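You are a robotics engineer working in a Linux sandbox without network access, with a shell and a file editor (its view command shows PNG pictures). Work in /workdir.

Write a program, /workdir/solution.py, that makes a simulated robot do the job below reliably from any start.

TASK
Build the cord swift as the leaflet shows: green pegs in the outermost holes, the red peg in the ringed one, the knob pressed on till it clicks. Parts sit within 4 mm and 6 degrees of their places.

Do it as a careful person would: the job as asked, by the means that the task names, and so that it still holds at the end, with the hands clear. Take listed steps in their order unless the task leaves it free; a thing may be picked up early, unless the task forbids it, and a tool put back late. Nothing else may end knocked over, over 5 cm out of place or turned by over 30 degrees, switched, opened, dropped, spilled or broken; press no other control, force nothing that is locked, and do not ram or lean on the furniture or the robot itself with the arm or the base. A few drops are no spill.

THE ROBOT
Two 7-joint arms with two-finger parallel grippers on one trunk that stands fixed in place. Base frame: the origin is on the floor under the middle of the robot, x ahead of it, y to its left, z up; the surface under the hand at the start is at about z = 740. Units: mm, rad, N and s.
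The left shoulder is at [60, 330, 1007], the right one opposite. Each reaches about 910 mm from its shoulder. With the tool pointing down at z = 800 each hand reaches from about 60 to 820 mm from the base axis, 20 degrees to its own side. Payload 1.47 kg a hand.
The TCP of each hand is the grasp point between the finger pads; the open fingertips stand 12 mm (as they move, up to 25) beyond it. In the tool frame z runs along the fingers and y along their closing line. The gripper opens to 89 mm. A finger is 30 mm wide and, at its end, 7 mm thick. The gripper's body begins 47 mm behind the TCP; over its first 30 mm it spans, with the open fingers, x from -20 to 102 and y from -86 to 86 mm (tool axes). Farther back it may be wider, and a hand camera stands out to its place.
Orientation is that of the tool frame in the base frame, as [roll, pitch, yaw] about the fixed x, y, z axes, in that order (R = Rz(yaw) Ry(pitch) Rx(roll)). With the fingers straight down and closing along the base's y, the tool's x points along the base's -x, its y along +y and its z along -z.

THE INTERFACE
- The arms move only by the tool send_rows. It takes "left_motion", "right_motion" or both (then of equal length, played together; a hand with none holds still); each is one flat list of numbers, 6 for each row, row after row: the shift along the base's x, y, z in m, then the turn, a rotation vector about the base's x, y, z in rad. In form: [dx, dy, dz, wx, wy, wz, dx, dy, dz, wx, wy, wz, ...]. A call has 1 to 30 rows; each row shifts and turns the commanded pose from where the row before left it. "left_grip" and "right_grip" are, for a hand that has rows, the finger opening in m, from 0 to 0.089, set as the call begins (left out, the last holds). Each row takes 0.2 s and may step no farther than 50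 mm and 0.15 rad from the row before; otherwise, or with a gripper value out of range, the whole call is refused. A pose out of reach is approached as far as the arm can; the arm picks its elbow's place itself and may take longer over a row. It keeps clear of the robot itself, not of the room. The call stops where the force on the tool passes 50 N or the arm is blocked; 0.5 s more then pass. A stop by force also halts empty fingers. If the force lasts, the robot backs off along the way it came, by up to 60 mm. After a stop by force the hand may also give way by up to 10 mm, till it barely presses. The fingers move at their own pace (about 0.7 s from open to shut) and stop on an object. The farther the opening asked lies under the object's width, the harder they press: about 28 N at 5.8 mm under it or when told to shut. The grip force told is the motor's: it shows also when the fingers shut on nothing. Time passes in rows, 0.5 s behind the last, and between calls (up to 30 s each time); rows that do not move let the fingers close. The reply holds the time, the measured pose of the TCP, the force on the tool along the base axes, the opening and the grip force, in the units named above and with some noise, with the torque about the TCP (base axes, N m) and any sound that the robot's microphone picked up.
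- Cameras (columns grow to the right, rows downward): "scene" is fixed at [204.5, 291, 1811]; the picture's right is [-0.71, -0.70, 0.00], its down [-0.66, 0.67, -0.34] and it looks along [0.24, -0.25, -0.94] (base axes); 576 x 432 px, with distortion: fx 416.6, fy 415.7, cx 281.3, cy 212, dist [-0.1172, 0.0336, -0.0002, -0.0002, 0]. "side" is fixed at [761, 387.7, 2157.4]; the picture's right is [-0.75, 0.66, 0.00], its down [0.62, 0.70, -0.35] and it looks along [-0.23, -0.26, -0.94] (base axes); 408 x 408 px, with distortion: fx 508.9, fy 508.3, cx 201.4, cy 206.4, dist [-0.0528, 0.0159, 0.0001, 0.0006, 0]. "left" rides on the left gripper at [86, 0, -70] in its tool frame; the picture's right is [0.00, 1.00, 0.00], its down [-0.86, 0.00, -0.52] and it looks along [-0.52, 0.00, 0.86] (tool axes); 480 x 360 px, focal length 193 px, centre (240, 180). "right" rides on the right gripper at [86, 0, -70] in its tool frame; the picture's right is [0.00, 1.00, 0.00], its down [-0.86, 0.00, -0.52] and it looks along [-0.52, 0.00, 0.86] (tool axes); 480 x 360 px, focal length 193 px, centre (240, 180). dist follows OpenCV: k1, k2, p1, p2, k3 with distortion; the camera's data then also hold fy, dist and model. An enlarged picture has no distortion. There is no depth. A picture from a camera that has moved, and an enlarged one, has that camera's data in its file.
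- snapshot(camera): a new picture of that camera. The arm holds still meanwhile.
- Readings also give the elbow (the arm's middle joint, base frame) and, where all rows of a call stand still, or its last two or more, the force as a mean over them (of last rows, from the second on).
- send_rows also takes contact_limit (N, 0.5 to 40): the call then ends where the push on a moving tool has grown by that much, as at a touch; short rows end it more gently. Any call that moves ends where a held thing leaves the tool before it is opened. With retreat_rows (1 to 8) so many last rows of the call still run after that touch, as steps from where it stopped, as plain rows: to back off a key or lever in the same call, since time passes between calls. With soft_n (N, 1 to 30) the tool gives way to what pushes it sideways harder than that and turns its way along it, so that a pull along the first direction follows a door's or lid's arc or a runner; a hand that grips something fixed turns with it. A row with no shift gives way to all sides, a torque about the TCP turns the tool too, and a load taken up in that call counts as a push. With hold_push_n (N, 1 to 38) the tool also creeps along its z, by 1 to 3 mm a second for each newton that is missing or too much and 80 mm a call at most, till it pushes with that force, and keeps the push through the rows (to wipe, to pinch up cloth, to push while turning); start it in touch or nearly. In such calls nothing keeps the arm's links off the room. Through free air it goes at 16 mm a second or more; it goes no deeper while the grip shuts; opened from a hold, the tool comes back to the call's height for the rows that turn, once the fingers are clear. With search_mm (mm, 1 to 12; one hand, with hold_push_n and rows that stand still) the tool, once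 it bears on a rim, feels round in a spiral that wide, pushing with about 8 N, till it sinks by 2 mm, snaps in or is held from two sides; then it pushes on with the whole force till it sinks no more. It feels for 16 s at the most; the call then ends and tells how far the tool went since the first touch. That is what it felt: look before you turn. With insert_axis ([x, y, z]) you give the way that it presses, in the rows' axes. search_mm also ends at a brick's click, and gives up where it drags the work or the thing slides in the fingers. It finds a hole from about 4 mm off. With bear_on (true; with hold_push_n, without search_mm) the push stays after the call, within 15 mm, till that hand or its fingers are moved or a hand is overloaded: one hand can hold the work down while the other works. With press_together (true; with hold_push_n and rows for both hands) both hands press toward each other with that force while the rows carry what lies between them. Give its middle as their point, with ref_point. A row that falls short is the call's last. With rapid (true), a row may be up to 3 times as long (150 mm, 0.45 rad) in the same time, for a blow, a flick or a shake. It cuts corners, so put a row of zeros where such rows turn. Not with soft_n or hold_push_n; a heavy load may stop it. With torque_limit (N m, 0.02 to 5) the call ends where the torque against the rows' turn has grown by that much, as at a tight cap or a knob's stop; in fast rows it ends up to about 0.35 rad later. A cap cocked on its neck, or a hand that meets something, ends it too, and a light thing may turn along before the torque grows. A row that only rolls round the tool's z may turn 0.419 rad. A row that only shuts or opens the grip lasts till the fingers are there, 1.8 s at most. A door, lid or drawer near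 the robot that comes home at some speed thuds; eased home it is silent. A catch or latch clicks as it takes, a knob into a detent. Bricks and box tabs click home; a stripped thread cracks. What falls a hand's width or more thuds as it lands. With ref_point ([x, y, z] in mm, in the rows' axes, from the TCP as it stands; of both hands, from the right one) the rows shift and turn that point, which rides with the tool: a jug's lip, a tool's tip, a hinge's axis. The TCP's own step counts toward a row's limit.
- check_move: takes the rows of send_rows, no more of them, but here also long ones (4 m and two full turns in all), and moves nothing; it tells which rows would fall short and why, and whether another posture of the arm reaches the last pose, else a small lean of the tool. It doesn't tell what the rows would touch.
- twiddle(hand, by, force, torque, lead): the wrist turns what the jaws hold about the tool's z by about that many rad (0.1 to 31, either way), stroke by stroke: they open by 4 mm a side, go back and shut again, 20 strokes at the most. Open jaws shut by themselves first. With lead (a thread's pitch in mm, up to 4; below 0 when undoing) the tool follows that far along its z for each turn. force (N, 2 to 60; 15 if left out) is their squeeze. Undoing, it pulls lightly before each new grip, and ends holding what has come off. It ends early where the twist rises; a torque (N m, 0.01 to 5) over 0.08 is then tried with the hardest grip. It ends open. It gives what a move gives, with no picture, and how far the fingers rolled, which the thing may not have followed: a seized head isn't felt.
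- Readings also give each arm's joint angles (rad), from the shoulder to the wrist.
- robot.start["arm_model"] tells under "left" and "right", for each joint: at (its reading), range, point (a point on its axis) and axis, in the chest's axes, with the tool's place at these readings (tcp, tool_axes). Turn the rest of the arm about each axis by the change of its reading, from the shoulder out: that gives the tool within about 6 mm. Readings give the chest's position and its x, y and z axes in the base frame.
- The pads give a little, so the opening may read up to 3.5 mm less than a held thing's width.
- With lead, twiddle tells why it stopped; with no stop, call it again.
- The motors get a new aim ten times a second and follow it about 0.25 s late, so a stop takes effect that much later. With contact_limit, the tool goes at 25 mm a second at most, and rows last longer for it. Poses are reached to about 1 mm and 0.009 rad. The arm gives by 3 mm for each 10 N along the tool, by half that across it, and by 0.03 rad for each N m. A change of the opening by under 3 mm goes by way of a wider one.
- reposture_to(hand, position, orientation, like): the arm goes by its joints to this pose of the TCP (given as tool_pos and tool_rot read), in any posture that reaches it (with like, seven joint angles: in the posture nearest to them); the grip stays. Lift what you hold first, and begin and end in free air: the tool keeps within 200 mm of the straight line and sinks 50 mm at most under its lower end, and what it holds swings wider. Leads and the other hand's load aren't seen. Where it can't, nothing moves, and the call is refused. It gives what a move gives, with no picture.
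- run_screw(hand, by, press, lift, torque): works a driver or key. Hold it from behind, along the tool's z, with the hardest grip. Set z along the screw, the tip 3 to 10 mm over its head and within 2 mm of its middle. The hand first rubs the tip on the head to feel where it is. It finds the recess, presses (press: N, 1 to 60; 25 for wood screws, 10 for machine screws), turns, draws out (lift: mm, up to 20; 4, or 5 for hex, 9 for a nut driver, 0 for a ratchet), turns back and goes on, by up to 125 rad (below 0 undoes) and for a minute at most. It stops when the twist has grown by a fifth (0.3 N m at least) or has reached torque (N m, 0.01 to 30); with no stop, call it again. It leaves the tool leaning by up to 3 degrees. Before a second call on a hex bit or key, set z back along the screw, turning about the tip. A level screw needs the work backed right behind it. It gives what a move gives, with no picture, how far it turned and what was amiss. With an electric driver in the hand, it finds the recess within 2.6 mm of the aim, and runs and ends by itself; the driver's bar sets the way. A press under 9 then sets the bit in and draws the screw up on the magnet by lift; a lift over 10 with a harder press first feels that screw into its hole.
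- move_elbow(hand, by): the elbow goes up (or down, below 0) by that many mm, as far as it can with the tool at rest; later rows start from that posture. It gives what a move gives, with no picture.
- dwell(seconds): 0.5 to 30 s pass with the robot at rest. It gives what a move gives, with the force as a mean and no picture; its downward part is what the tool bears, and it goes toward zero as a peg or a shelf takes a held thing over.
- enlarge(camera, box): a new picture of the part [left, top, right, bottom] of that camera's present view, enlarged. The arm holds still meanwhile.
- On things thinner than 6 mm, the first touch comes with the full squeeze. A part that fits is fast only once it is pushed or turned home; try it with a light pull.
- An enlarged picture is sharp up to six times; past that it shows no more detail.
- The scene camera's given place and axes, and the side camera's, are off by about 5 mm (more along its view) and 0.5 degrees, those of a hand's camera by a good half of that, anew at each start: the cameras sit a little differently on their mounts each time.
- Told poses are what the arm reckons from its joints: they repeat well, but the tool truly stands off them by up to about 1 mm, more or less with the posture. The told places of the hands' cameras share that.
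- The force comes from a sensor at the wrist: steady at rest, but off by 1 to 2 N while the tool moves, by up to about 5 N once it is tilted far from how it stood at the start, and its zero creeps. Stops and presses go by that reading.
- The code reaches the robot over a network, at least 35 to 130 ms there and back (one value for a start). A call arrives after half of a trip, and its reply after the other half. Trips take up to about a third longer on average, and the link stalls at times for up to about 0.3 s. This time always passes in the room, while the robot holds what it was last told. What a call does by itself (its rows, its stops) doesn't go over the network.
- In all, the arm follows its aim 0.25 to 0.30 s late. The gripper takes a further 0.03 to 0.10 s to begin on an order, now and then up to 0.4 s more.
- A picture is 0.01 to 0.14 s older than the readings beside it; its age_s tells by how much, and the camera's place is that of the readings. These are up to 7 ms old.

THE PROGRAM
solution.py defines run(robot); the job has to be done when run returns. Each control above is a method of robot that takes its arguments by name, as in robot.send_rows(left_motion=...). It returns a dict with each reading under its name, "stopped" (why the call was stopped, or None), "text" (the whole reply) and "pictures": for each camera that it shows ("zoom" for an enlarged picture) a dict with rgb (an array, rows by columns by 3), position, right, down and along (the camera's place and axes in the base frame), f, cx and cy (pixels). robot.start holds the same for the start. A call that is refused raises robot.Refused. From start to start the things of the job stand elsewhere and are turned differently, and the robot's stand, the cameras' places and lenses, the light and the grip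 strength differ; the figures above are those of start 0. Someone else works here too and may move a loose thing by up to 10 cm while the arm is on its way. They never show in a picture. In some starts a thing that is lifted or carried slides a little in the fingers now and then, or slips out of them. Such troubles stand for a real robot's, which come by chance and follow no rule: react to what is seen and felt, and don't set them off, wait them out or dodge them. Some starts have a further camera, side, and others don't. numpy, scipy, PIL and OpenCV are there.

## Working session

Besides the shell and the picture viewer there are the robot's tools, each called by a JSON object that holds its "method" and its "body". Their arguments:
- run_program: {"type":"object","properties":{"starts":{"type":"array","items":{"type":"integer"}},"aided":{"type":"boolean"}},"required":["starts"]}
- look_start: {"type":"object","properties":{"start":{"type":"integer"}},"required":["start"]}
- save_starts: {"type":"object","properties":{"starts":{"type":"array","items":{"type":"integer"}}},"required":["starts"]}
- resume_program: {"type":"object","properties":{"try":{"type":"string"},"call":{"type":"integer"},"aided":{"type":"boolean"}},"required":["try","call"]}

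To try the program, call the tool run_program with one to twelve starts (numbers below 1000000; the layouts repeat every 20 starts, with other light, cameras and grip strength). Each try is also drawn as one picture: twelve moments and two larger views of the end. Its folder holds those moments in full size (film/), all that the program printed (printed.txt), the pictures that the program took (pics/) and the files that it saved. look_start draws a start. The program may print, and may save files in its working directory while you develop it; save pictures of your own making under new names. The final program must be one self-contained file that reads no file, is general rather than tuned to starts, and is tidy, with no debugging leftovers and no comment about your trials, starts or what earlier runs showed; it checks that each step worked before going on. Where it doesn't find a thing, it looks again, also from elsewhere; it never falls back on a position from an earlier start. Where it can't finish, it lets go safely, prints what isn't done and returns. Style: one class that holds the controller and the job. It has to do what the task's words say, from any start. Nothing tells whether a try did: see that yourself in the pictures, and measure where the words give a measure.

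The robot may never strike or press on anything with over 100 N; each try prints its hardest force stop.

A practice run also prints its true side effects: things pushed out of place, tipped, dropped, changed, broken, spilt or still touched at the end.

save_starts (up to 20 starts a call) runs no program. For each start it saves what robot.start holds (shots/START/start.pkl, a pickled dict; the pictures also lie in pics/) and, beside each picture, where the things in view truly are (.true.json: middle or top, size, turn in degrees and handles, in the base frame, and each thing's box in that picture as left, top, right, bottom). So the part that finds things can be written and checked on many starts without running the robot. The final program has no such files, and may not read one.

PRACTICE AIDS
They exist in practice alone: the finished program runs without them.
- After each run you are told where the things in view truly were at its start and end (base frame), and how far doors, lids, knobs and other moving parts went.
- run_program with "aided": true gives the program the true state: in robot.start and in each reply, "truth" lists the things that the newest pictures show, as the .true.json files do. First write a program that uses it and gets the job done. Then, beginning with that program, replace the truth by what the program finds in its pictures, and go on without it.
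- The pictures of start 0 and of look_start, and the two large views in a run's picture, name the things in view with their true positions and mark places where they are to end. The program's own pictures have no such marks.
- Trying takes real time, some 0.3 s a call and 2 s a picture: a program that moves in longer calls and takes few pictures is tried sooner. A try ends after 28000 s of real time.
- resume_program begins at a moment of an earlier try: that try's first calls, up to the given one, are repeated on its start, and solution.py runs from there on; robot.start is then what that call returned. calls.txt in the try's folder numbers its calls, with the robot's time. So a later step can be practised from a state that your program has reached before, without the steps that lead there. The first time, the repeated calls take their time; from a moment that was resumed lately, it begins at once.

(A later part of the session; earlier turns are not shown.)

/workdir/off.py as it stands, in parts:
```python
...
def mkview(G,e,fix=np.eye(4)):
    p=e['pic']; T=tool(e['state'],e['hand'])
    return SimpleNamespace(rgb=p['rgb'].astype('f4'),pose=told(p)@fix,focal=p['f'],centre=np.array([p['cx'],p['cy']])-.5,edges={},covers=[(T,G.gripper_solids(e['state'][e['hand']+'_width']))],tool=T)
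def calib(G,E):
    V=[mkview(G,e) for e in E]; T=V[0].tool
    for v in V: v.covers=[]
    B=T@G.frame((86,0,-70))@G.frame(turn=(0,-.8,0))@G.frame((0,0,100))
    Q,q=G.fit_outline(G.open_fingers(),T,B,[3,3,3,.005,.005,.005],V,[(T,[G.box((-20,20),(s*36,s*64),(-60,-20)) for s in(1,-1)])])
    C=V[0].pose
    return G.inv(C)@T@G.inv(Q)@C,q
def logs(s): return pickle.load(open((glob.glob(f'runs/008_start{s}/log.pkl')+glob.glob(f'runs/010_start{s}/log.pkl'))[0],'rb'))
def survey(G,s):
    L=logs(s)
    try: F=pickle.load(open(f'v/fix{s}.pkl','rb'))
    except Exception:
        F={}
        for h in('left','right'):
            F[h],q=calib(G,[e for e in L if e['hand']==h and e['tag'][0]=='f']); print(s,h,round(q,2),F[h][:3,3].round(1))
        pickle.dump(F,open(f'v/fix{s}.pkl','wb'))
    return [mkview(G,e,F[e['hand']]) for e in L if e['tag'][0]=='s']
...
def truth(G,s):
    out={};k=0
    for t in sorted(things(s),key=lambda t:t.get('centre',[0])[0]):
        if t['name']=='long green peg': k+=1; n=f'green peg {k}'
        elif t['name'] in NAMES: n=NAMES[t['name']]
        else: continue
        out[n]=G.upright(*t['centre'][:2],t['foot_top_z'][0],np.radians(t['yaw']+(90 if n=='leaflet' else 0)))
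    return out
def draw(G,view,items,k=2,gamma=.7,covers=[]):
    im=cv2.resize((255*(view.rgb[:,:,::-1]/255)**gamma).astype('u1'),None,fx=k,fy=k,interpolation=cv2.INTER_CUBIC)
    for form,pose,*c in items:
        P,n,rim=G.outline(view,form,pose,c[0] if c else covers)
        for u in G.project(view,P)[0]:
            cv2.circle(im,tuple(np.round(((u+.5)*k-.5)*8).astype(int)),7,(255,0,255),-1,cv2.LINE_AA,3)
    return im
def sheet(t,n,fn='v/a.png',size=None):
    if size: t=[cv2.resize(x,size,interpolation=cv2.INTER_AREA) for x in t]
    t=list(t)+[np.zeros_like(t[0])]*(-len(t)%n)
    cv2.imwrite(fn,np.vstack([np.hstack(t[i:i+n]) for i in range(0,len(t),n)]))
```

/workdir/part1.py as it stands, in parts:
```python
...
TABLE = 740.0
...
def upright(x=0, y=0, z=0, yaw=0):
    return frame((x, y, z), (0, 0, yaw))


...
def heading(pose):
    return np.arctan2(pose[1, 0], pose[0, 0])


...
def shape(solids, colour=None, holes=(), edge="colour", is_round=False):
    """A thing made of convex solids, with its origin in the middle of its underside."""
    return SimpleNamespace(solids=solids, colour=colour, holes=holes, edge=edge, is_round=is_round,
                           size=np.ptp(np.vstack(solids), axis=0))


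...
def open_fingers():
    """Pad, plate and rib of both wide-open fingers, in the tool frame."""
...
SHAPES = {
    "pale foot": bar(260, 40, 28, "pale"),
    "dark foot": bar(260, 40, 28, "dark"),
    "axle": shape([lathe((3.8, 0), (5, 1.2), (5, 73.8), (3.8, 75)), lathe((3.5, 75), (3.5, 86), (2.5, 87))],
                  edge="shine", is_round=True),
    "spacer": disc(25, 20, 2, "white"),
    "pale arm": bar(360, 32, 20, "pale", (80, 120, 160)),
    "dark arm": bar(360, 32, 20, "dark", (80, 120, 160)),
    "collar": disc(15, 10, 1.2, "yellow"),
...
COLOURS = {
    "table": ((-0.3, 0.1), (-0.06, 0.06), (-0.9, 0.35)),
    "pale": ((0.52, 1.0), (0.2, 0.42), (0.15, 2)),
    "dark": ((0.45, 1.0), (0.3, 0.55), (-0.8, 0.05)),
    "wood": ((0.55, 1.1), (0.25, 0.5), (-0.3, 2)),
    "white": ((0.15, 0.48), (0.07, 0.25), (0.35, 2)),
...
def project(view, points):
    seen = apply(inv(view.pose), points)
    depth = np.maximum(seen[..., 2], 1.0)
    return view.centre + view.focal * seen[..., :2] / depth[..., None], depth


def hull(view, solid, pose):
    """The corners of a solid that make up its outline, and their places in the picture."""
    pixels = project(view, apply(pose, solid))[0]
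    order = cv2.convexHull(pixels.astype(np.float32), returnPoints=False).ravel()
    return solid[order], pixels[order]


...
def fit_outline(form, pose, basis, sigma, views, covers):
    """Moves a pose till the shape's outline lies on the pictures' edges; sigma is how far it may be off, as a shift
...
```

View /workdir/v/a.png

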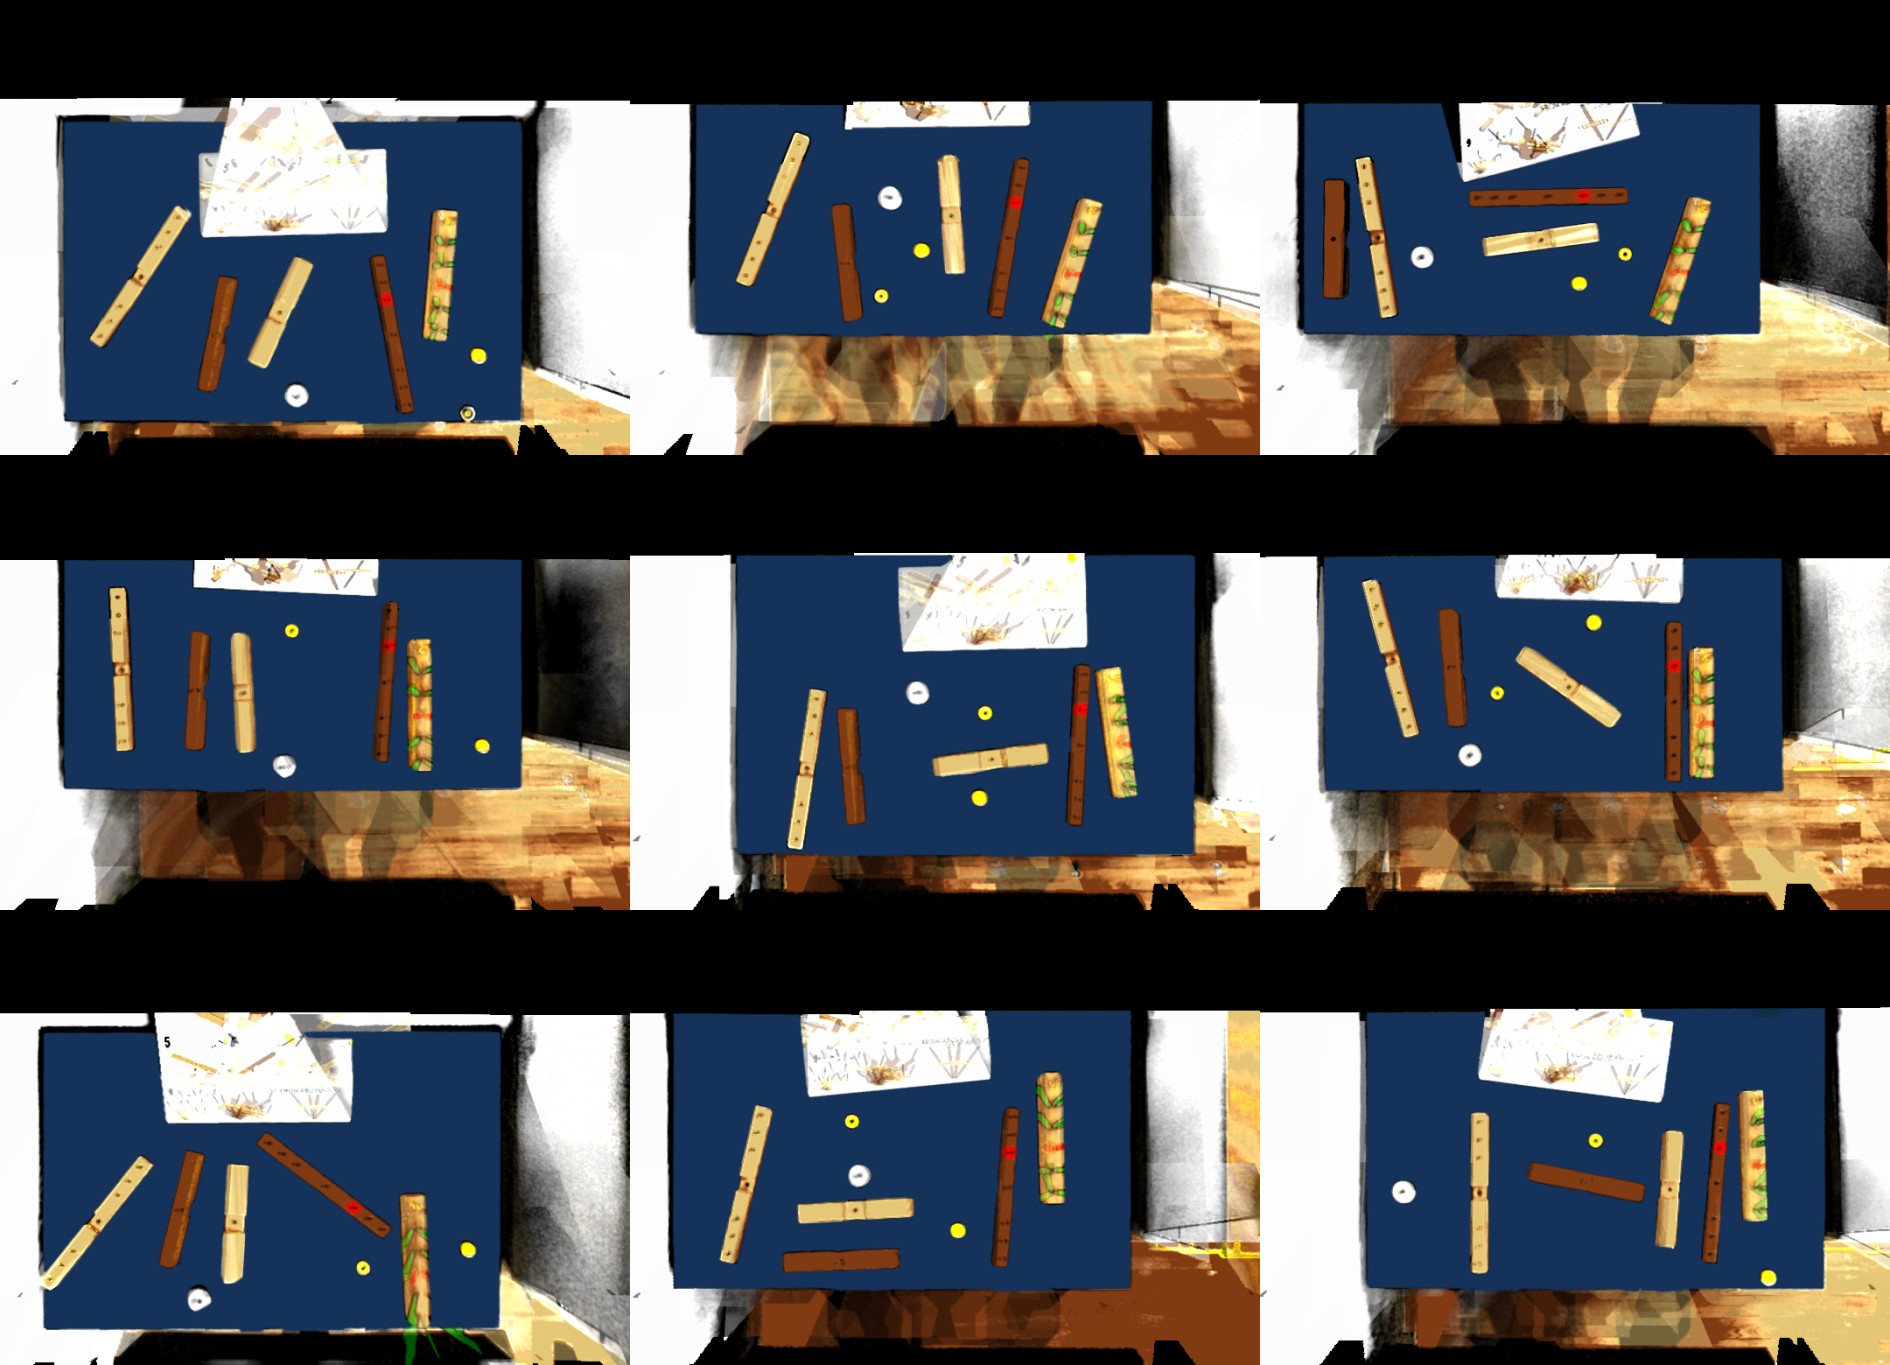

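```bash
cd /workdir && cat > part2.py <<'EOF'


# ---------------------------------------------------------------- finding things on the table

CELL = 3.0
CELLS = np.dstack(np.meshgrid(np.arange(150, 1250, CELL), np.arange(-750, 750, CELL), indexing="ij"))


def colours(view):
    """For each colour, how well every pixel matches it; and which pixels the gripper leaves free."""
    free = np.ones(view.rgb.shape[:2], np.float32)
    for pose, solids in view.covers:
        for solid in solids:
            cv2.fillConvexPoly(free, np.rint(hull(view, solid, pose)[1]).astype(np.int32), 0)
    free = cv2.erode(free, np.ones((7, 7)), borderType=cv2.BORDER_CONSTANT, borderValue=0)
    rgb = cv2.GaussianBlur(view.rgb, (0, 0), 0.6) + 4
    middle = rgb[(free > 0) & (np.indices(free.shape)[0] < view.centre[1])]
    blue = middle[:, 2] / middle[:, 0]
    r, g, b = np.moveaxis(np.log(rgb / np.median(middle[blue > 0.87 * np.percentile(blue, 92)], axis=0)), -1, 0)
    features = np.dstack([r - b, r - g, (r + g + b) / 3])
    match = {"free": free}
    for name, ranges in COLOURS.items():
        low, high = np.float32(ranges).T
        inside = np.minimum(features - low, high - features) / np.float32([0.15, 0.08, 0.15])
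        match[name] = (inside.min(2) + 1).clip(0, 1) * free
    return match


def from_above(views, colour, height):
    """A map of where a colour lies at a height. Any view that sees the table through a cell clears it."""
    cells = np.dstack([CELLS, np.full(CELLS.shape[:2], height)])
    layers = []
    for view in views:
        view.colours = view.colours or colours(view)
        image = np.dstack([view.colours[name] for name in (colour, "free", "table")])
        layers.append(cv2.remap(image, project(view, cells)[0].astype(np.float32), None, cv2.INTER_LINEAR))
    match, free, table = np.moveaxis(np.array(layers), -1, 0)
    return table.max(0) if colour == "table" else match.sum(0) / (free.sum(0) + 0.01) * (1 - table.max(0))


def footprint(pose, size, margin):
    """The cells of the map within a margin of a rectangle."""
    local = (CELLS - pose[:2, 3]) @ upright(yaw=heading(pose))[:2, :2]
    return (np.abs(local) < np.asarray(size[:2]) / 2 + margin).all(-1)


def patches(evidence, size, is_round, count):
    """The places where a patch of that length and width stands out most from its surroundings, with their scores."""
    reach = np.ceil((np.hypot(*size[:2]) / 2 + 12) / CELL)
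    offsets = np.dstack(np.mgrid[-reach:reach + 1, -reach:reach + 1]) * CELL
    yaws = [0] if is_round else np.arange(0, np.pi, 14 / size[0]) - np.pi / 2
    scores = []
    for yaw in yaws:
        along, across = np.moveaxis(np.abs(offsets @ upright(yaw=yaw)[:2, :2]), -1, 0)
        if is_round:
            along = across = np.hypot(along, across)
        along, across = along - size[0] / 2, across - size[1] / 2
        inside, sides, ends = (along < 0) & (across < 0), np.abs(across - 6) < 4, np.abs(along - 7) < 5
        if not is_round:
            sides, ends = sides & (along < 0), ends & (across < 0)
        kernel = inside / inside.sum() - 0.5 * sides / sides.sum() - 0.5 * ends / ends.sum()
        scores.append(cv2.filter2D(evidence, -1, kernel, borderType=cv2.BORDER_CONSTANT))
    best, turn = np.max(scores, axis=0), np.argmax(scores, axis=0)
    found = []
    for _ in range(count):
        cell = np.unravel_index(np.argmax(best), best.shape)
        found.append((upright(*CELLS[cell], TABLE, yaws[turn[cell]]), best[cell]))
        best[footprint(found[-1][0], size, 8)] = 0
    return found
EOF
sed -i 's/edges={},covers/edges={},colours=None,covers/' off.py
cat part1.py part2.py > g.py; cat > t2.py <<'EOF'
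import g as G,time
from g import *; from off import *
np.set_printoptions(precision=2,suppress=True,linewidth=200)
for s in map(int,sys.argv[1:]):
    t0=time.time()
    V=survey(G,s); TR=truth(G,s)
    tab=(from_above(V,'table',TABLE)>.5).astype('u1')
    n,lab,st,_=cv2.connectedComponentsWithStats(cv2.morphologyEx(tab,cv2.MORPH_OPEN,np.ones((5,5))))
    pts=CELLS[lab==1+np.argmax(st[1:,4])].astype('f4')
    (cx,cy),(a,b),ang=cv2.minAreaRect(pts)
    table=upright(cx,cy,TABLE,np.radians(ang)); free=footprint(table,(a,b),0)
    out=f'{s} tab {pts.min(0)} {pts.max(0)} {ang:.1f}|'
    ev=from_above(V,'white',TABLE+4)*free
    L,sc=patches(ev,(420,120),False,1)[0]; 
    L=L@upright(yaw=-np.pi/2*np.sign(heading(L)))@upright(36)
    L2,q=fit_outline(SHAPES['leaflet'],L,L,[12,5,0.1,1e-4,1e-4,.03],V,[])
    out+=f' leaf {sc:.2f} {q:.2f} {L2[:2,3]} {np.degrees(heading(L2)):.1f} d{(L2-L)[:2,3]}'+(f" {(L2-TR['leaflet'])[:2,3]}" if 'leaflet' in TR else '')
    print(out); out='   '
    free&=~footprint(L2,SHAPES['leaflet'].size,10)
    for n in ('block','pale arm','dark arm','pale foot','dark foot','spacer','collar','knob'):
        f=SHAPES[n]; ev=from_above(V,f.colour,TABLE+f.size[2]/2)*free
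        R=[]
        for P,sc in patches(ev,f.size,f.is_round,2):
            Q,q=fit_outline(f,P,P,[3,3,.5,1e-3,1e-3,.02],V,[]) if sc>.15 else (P,0)
            R.append((q,sc,Q))
        R.sort(key=lambda r:-r[0]*r[1]); Q=R[0][2]; free&=~footprint(Q,f.size,4)
        e=norm((Q-TR[n])[:2,3]) if n in TR else -1
        out+=f'{n[0]}{n.split()[-1][:2]} {R[0][1]:.2f}/{R[0][0]:.2f}({R[1][1]:.2f}/{R[1][0]:.2f}) e{e:.1f} | '
    print(out,round(time.time()-t0))
EOF
(python t2.py 0 1 2 3 4 5 6 7 8 9 > v/o1.txt &  python t2.py 10 11 12 13 14 15 16 17 18 19 > v/o2.txt; wait); cat v/o1.txt v/o2.txt
```

```text
0 tab [ 225. -480.] [930. 579.] 0.2| leaf 0.65 0.49 [758.12  49.18] 1.5 d[-0.86 -0.02] [-0.88  0.18]
   bbl 0.84/0.62(0.68/0.69) e371.2 | par 0.71/0.86(0.51/0.25) e0.2 | dar 0.78/0.87(0.59/0.20) e0.7 | pfo 0.42/0.54(0.29/0.15) e387.5 | dfo 0.88/0.78(0.25/0.36) e0.8 | ssp 0.85/0.97(0.46/0.20) e0.3 | cco 0.84/0.43(0.11/0.00) e131.0 | kkn 0.07/0.00(0.05/0.00) e142.6 |  6
1 tab [ 426. -480.] [975. 576.] 90.0| leaf 0.42 0.20 [950.9   17.17] -3.0 d[-6.1   2.17]
   bbl 0.70/0.57(0.72/0.48) e1.0 | par 0.68/0.86(0.54/0.20) e1.7 | dar 0.77/0.78(0.59/0.19) e0.9 | pfo 0.69/0.84(0.26/0.15) e1.2 | dfo 0.85/0.83(0.25/0.40) e0.7 | ssp 0.86/0.85(0.15/0.22) e0.6 | cco 0.57/0.77(0.86/0.19) e1.0 | kkn 0.82/0.81(0.00/0.00) e0.9 |  7
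2 tab [ 426. -429.] [969. 627.] 0.0| leaf 0.68 0.67 [931.73  79.87] 15.1 d[0.   1.39]
   bbl 0.71/0.90(0.67/0.42) e1.1 | par 0.66/0.87(0.51/0.29) e0.5 | dar 0.83/0.81(0.57/0.38) e1.4 | pfo 0.83/0.65(0.24/0.19) e1.3 | dfo 0.77/0.99(0.25/0.21) e0.8 | ssp 0.87/0.86(0.17/0.19) e0.5 | cco 0.58/0.86(0.84/0.27) e1.5 | kkn 0.78/0.90(0.01/0.00) e1.8 |  7
3 tab [ 426. -483.] [969. 582.] 0.2| leaf 0.53 0.28 [962.07  66.49] -2.3 d[17.07  0.49]
   bbl 0.61/0.65(0.82/0.32) e1.2 | par 0.57/0.34(0.55/0.23) e25.0 | dar 0.65/0.57(0.61/0.23) e1.9 | pfo 0.64/0.48(0.25/0.19) e2.4 | dfo 0.82/0.57(0.28/0.27) e2.5 | ssp 0.78/0.64(0.22/0.22) e2.9 | cco 0.77/0.47(0.70/0.48) e510.3 | kkn 0.69/0.56(0.01/0.00) e509.4 |  6
4 left 0.94 [ 0.7  0.5 -5.8]
4 right 0.95 [ 4.2 -1.4  4.6]
4 tab [ 276. -477.] [972. 576.] 90.0| leaf 0.64 0.45 [792.48  66.06] 6.5 d[ 0.8  -4.72]
   bbl 0.73/0.74(0.80/0.62) e0.9 | par 0.72/0.74(0.53/0.32) e0.5 | dar 0.79/0.84(0.59/0.17) e0.7 | pfo 0.83/0.76(0.36/0.27) e0.4 | dfo 0.86/0.89(0.26/0.42) e0.6 | ssp 0.81/0.87(0.59/0.19) e0.3 | cco 0.77/0.83(0.86/0.20) e0.5 | kkn 0.81/0.78(0.08/0.00) e1.9 |  7
5 tab [ 276. -579.] [978. 480.] 90.0| leaf 0.65 0.48 [ 853.23 -112.56] 1.2 d[1.25 0.24]
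   bbl 0.82/0.64(0.67/0.68) e299.3 | par 0.73/0.74(0.44/0.20) e1.6 | dar 0.72/0.72(0.57/0.22) e0.6 | pfo 0.37/0.25(0.24/0.23) e295.2 | dfo 0.82/0.79(0.26/0.36) e1.7 | ssp 0.85/0.77(0.29/0.26) e1.3 | cco 0.78/0.67(0.89/0.28) e1.8 | kkn 0.84/0.71(0.18/0.38) e2.0 |  7
6 left 0.9 [-1.8  0.6 -1.7]
6 right 0.86 [ 0.4  2.9 -2.3]
6 tab [ 429. -429.] [987. 627.] 90.0| leaf 0.44 0.77 [1015.7  121. ] -0.4 d[34.91  1.89]
   bbl 0.59/0.80(0.81/0.50) e-1.0 | par 0.73/0.72(0.55/0.22) e0.3 | dar 0.67/0.84(0.53/0.34) e1.6 | pfo 0.84/0.67(0.25/0.25) e1.1 | dfo 0.74/0.99(0.26/0.25) e0.8 | ssp 0.84/0.71(0.15/0.00) e0.7 | cco 0.72/0.91(0.88/0.30) e1.3 | kkn 0.85/0.80(0.01/0.00) e0.8 |  7
7 left 0.99 [-1.5 -0.8 -2.1]
7 right 1.0 [-0.1 -1.8 -3.7]
7 tab [ 327. -576.] [981. 480.] 90.0| leaf 0.64 0.59 [850.08  52.64] -6.6 d[ 1.29 -0.47] [0.08 0.64]
   bbl 0.66/0.77(0.76/0.55) e1.0 | par 0.73/0.73(0.58/0.26) e0.7 | dar 0.76/0.86(0.59/0.18) e0.4 | pfo 0.82/0.80(0.25/0.33) e1.0 | dfo 0.92/0.84(0.25/0.29) e0.7 | ssp 0.82/0.83(0.46/0.16) e0.9 | cco 0.74/0.99(0.87/0.27) e0.2 | kkn 0.77/0.95(0.01/0.00) e0.9 |  7
8 tab [ 426. -480.] [978. 579.] 0.0| leaf 0.72 0.36 [968.76 -36.47] -1.6 d[5.79 1.03]
   bbl 0.66/0.69(0.81/0.41) e-1.0 | par 0.67/0.78(0.57/0.18) e1.2 | dar 0.77/0.83(0.57/0.19) e1.1 | pfo 0.73/0.53(0.25/0.26) e0.9 | dfo 0.82/0.84(0.25/0.38) e0.9 | ssp 0.87/0.75(0.08/0.00) e0.4 | cco 0.74/0.70(0.90/0.30) e1.4 | kkn 0.84/0.72(0.00/0.00) e0.8 |  6
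9 left 1.0 [ 0.4 -3.1 -5.3]
9 right 1.0 [ 3.6 -2.9 -4.8]
9 tab [ 327. -528.] [984. 528.] 0.0| leaf 0.65 0.68 [911.58   9.85] 0.1 d[-0.42  0.85]
   bbl 0.69/0.95(0.85/0.41) e-1.0 | par 0.68/0.90(0.49/0.20) e1.2 | dar 0.75/0.90(0.58/0.25) e1.5 | pfo 0.68/0.91(0.26/0.07) e0.8 | dfo 0.84/0.95(0.25/0.54) e0.4 | ssp 0.87/0.99(0.20/0.31) e0.5 | cco 0.70/0.90(0.89/0.36) e0.5 | kkn 0.81/0.91(0.00/0.00) e1.6 |  6
10 tab [ 228. -429.] [930. 627.] 0.0| leaf 0.54 0.45 [810.51 129.76] 0.5 d[ 3.53 -3.44] [-0.49  1.76]
   bbl 0.76/0.51(0.66/0.43) e422.1 | par 0.65/0.87(0.43/0.27) e1.1 | dar 0.82/0.92(0.58/0.15) e0.5 | pfo 0.32/0.38(0.20/0.26) e452.0 | dfo 0.83/0.93(0.29/0.22) e0.7 | ssp 0.78/0.90(0.33/0.31) e1.5 | cco 0.57/0.89(0.87/0.50) e1.1 | kkn 0.77/0.92(0.14/0.00) e1.3 |  7
11 left 0.98 [ 4.5 -0.3 -5.2]
11 right 0.94 [ 3.2  0.9 -0.2]
11 tab [ 378. -477.] [978. 579.] 0.0| leaf 0.48 0.77 [918.37 182.24] 0.2 d[3.37 2.54] [2.37 2.24]
   bbl 0.70/0.86(0.82/0.49) e0.4 | par 0.71/0.94(0.56/0.33) e1.7 | dar 0.78/0.92(0.58/0.22) e0.9 | pfo 0.74/0.94(0.26/0.39) e1.3 | dfo 0.85/0.99(0.27/0.43) e1.3 | ssp 0.86/0.99(0.27/0.39) e1.3 | cco 0.75/0.97(0.87/0.33) e0.5 | kkn 0.79/0.92(0.00/0.00) e1.6 |  7
12 left 0.98 [-1.2  1.2  1. ]
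12 right 0.94 [ 1.5 -0.5 -5.8]
12 tab [ 375. -432.] [978. 627.] 0.5| leaf 0.68 0.54 [920.    94.85] 9.5 d[-0.51  4.88]
   bbl 0.84/0.65(0.65/0.70) e-1.0 | par 0.65/0.90(0.40/0.26) e0.4 | dar 0.74/0.78(0.56/0.22) e0.4 | pfo 0.41/0.50(0.17/0.22) e440.1 | dfo 0.83/0.82(0.25/0.38) e0.8 | ssp 0.81/0.78(0.30/0.04) e1.0 | cco 0.78/0.80(0.89/0.24) e0.8 | kkn 0.88/0.83(0.11/0.00) e0.4 |  7
13 tab [ 324. -432.] [978. 627.] 90.0| leaf 0.67 0.58 [891.32 111.97] 5.5 d[0.5  0.37]
   bbl 0.62/0.74(0.81/0.50) e-1.0 | par 0.77/0.76(0.55/0.20) e0.8 | dar 0.75/0.81(0.56/0.16) e1.7 | pfo 0.87/0.74(0.26/0.31) e1.4 | dfo 0.88/0.88(0.25/0.16) e2.0 | ssp 0.82/0.88(0.19/0.29) e1.0 | cco 0.81/0.78(0.86/0.22) e1.6 | kkn 0.83/0.92(0.00/0.00) e1.4 |  7
14 left 0.96 [ 0.4 -3.3  4. ]
14 right 0.99 [2.3 4.2 3. ]
14 tab [ 276. -429.] [969. 627.] 90.0| leaf 0.66 0.54 [845.81  51.05] -0.1 d[-0.19 -2.65]
   bbl 0.67/0.86(0.79/0.51) e1.4 | par 0.71/0.85(0.57/0.21) e1.1 | dar 0.71/0.91(0.58/0.21) e1.1 | pfo 0.81/0.78(0.27/0.09) e0.5 | dfo 0.86/0.91(0.26/0.43) e1.2 | ssp 0.86/0.99(0.25/0.05) e1.1 | cco 0.79/0.86(0.90/0.48) e0.3 | kkn 0.80/0.94(0.07/0.00) e0.2 |  7
15 left 0.96 [ 2.5  1.2 -2. ]
15 right 0.98 [-1.3  1.7 -1. ]
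15 tab [ 279. -483.] [975. 576.] 90.0| leaf 0.49 0.44 [818.29 134.08] -3.1 d[-0.61  1.77]
   bbl 0.83/0.71(0.64/0.65) e456.1 | par 0.68/0.88(0.38/0.34) e0.6 | dar 0.69/0.84(0.58/0.20) e0.7 | pfo 0.30/0.43(0.22/0.06) e456.7 | dfo 0.80/0.88(0.26/0.23) e0.6 | ssp 0.81/0.95(0.57/0.24) e1.4 | cco 0.75/0.87(0.91/0.20) e1.5 | kkn 0.84/0.89(0.13/0.00) e0.1 |  7
16 tab [ 324. -579.] [984. 480.] 0.4| leaf 0.65 0.61 [882.47  -7.29] -7.5 d[ 0.83 -5.21] [-1.53 -5.29]
   bbl 0.71/0.70(0.84/0.34) e2.2 | par 0.70/0.78(0.57/0.22) e1.3 | dar 0.79/0.84(0.63/0.21) e2.5 | pfo 0.75/0.87(0.24/0.32) e1.7 | dfo 0.86/0.71(0.24/0.19) e1.6 | ssp 0.88/0.89(0.20/0.13) e0.4 | cco 0.81/0.80(0.85/0.45) e1.1 | kkn 0.76/0.84(0.06/0.00) e2.8 |  7
17 left 0.99 [-0.2 -0.3 -2.1]
17 right 0.99 [-0.   0.   4.6]
17 tab [ 378. -480.] [972. 579.] 90.0| leaf 0.85 0.75 [951.13  29.4 ] 0.2 d[ 3.13 -0.3 ]
   bbl 0.84/0.61(0.76/0.49) e381.8 | par 0.74/0.93(0.37/0.34) e1.6 | dar 0.72/0.94(0.58/0.21) e0.4 | pfo 0.33/0.36(0.20/0.13) e390.5 | dfo 0.81/0.91(0.25/0.18) e0.5 | ssp 0.84/0.98(0.20/0.17) e0.5 | cco 0.41/0.98(0.90/0.28) e0.6 | kkn 0.84/0.96(0.14/0.00) e0.9 |  7
18 left 1.0 [ 0.4 -1.3 -7.5]
18 right 0.94 [0.  0.8 1. ]
18 tab [ 375. -378.] [978. 675.] 90.0| leaf 0.68 0.49 [939.95  88.72] 1.0 d[-2.03  0.52]
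   bbl 0.71/0.76(0.86/0.55) e0.7 | par 0.69/0.89(0.56/0.20) e1.6 | dar 0.78/0.86(0.58/0.20) e1.4 | pfo 0.69/0.79(0.25/0.25) e0.9 | dfo 0.86/0.79(0.24/0.17) e0.5 | ssp 0.90/0.85(0.20/0.00) e0.9 | cco 0.81/0.88(0.90/0.27) e0.4 | kkn 0.89/0.83(0.01/0.00) e1.0 |  7
19 left 0.85 [-3.4  1.3 -2. ]
19 right 0.99 [ 2.5  1.2 -1. ]
19 tab [ 225. -480.] [930. 576.] 90.0| leaf 0.51 0.43 [720.63 135.8 ] -0.5 d[-2.37  1.1 ] [-1.37  2.8 ]
   bbl 0.78/0.54(0.64/0.62) e357.5 | par 0.63/0.74(0.47/0.29) e0.5 | dar 0.65/0.81(0.54/0.25) e1.9 | pfo 0.44/0.54(0.26/0.15) e373.4 | dfo 0.85/0.71(0.23/0.14) e0.4 | ssp 0.79/0.64(0.41/0.10) e1.1 | cco 0.77/0.61(0.85/0.27) e0.3 | kkn 0.87/0.60(0.06/0.00) e3.0 |  6
```

```bash
cd /workdir && cat > t3.py <<'EOF'
import g as G
from g import *; from off import *
t=[]
for s,h in((3,'left'),(3,'right'),(8,'right')):
    E=[e for e in logs(s) if e['hand']==h and e['tag'][0]=='f']
    F,q=calib(G,E); print(q,F[:3,3],Rotation.from_matrix(F[:3,:3]).as_rotvec(),E[0]['state'][h+'_width'])
    for e in E:
        v=mkview(G,e,F); v.covers=[]; t.append(draw(G,v,[(open_fingers(),v.tool)],k=1))
sheet(t,2)
EOF
python t3.py
```

```text
0.4980694980694981 [3.08894426 4.0076594  1.46923965] [-0.00063825 -0.0016358   0.00291697] 88.9
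0.819327731092437 [0.06359413 0.60378811 3.49768988] [-0.00012728  0.0003788   0.0009294 ] 88.9
0.8155737704918032 [1.05866154 1.89463805 3.67137956] [-0.00236816 -0.0061698  -0.00195486] 88.8
```

View /workdir/v/a.png

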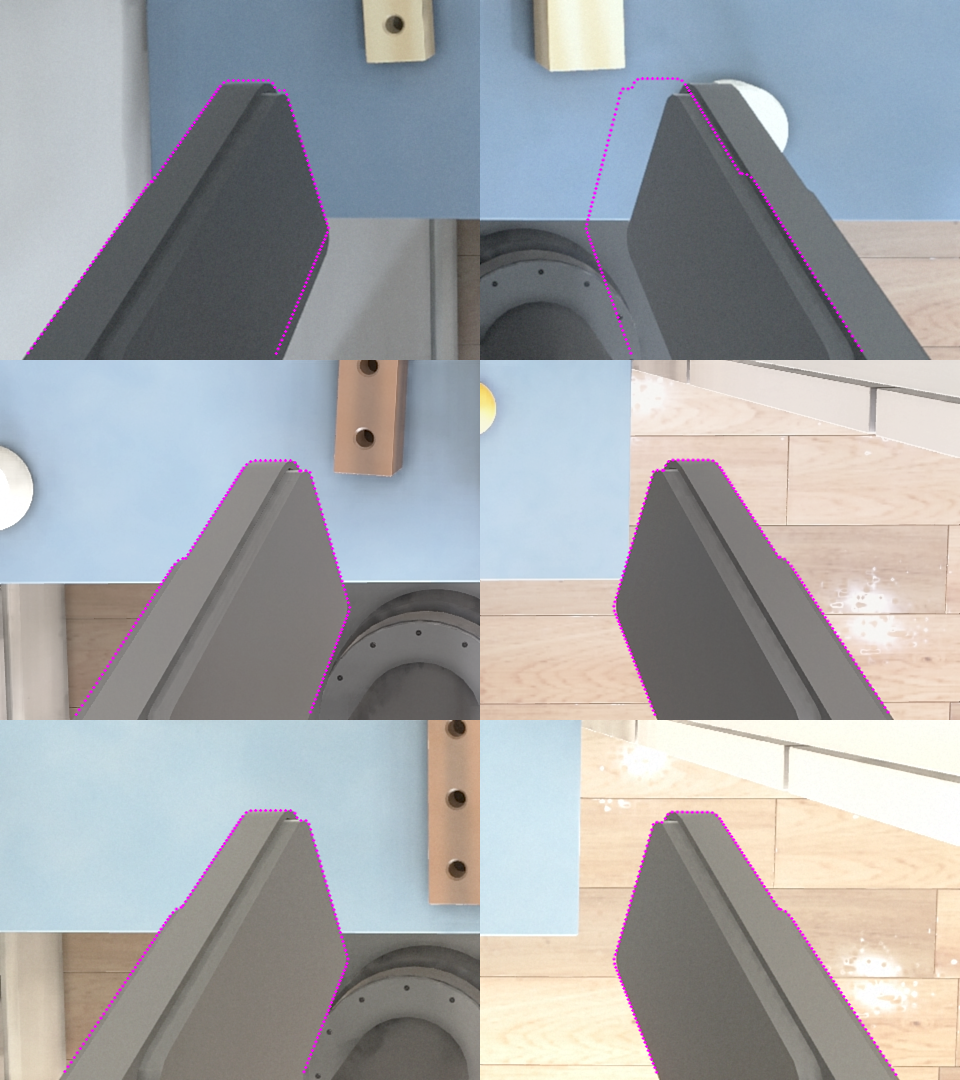

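```bash
cd /workdir && python - <<'EOF'
s=open('off.py').read()
s=s.replace("""    Q,q=G.fit_outline(G.open_fingers(),T,B,[3,3,3,.005,.005,.005],V,[(T,[G.box((-20,20),(s*36,s*64),(-60,-20)) for s in(1,-1)])])
""","""    Q=T
    for sg in ([4,4,5,1e-4,1e-4,1e-4],[1,1,1,.005,.005,.005]):
        Q,q=G.fit_outline(G.open_fingers(),Q,B,sg,V,[(T,[G.box((-20,20),(s*36,s*64),(-60,-20)) for s in(1,-1)])])
""")
open('off.py','w').write(s)
EOF
rm v/fix*.pkl; python - <<'EOF'
import g as G
from off import *
import io,contextlib
A=[]
for s in range(20):
    b=io.StringIO()
    with contextlib.redirect_stdout(b): survey(G,s)
    print(b.getvalue().replace('\n',' '))
    A+=[f[:3,3] for f in pickle.load(open(f'v/fix{s}.pkl','rb')).values()]
print(np.mean(A,0),np.std(A,0))
EOF
```

```text
0 left 0.96 [-1.  -1.2 -2.5] 0 right 0.98 [-0.4  2.3 -5. ] 
1 left 0.99 [-3.4  3.8 -1.7] 1 right 0.85 [ 1.4 -2.   1.1] 
2 left 0.99 [ 0.1 -2.1  1.3] 2 right 0.97 [ 0.9 -2.4  1.9] 
3 left 0.98 [-0.6  4.4  8.2] 3 right 0.82 [0.1 0.6 3.5] 
4 left 0.94 [ 0.7  0.5 -5.8] 4 right 0.95 [ 4.2 -1.4  4.6] 
5 left 0.99 [-0.3 -0.2 -2.2] 5 right 0.98 [-1.8  0.5 -6.2] 
6 left 0.9 [-1.8  0.6 -1.7] 6 right 0.86 [ 0.4  2.9 -2.3] 
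7 left 0.99 [-1.5 -0.7 -2.1] 7 right 1.0 [-0.1 -1.8 -3.7] 
8 left 0.94 [-1.7 -0.3 -0.6] 8 right 0.82 [1.1 1.9 3.7] 
9 left 1.0 [ 0.4 -3.1 -5.3] 9 right 1.0 [ 3.6 -2.9 -4.8] 
10 left 0.99 [ 1.9 -1.2 -0.4] 10 right 0.97 [-2.4 -0.4  1.2] 
11 left 0.98 [ 4.5 -0.3 -5.2] 11 right 0.94 [ 3.2  0.9 -0.2] 
12 left 0.98 [-1.2  1.2  1. ] 12 right 0.94 [ 1.5 -0.5 -5.8] 
13 left 0.96 [-4.2  2.6  4.6] 13 right 0.96 [ 0.1 -0.   0.9] 
14 left 0.96 [ 0.4 -3.3  4. ] 14 right 0.99 [2.3 4.2 3. ] 
15 left 0.96 [ 2.5  1.2 -2. ] 15 right 0.99 [-1.3  1.7 -1. ] 
16 left 0.99 [ 0.6  0.1 -0.3] 16 right 1.0 [ 1.4  0.6 -4.6] 
17 left 0.99 [-0.2 -0.3 -2.1] 17 right 0.99 [-0.   0.   4.6] 
18 left 1.0 [ 0.4 -1.3 -7.5] 18 right 0.94 [0.  0.8 1. ] 
19 left 0.85 [-3.4  1.3 -2. ] 19 right 0.99 [ 2.6  1.2 -1. ] 
[ 0.2220549   0.19258227 -0.78322032] [1.95454327 1.86801185 3.57286657]
```

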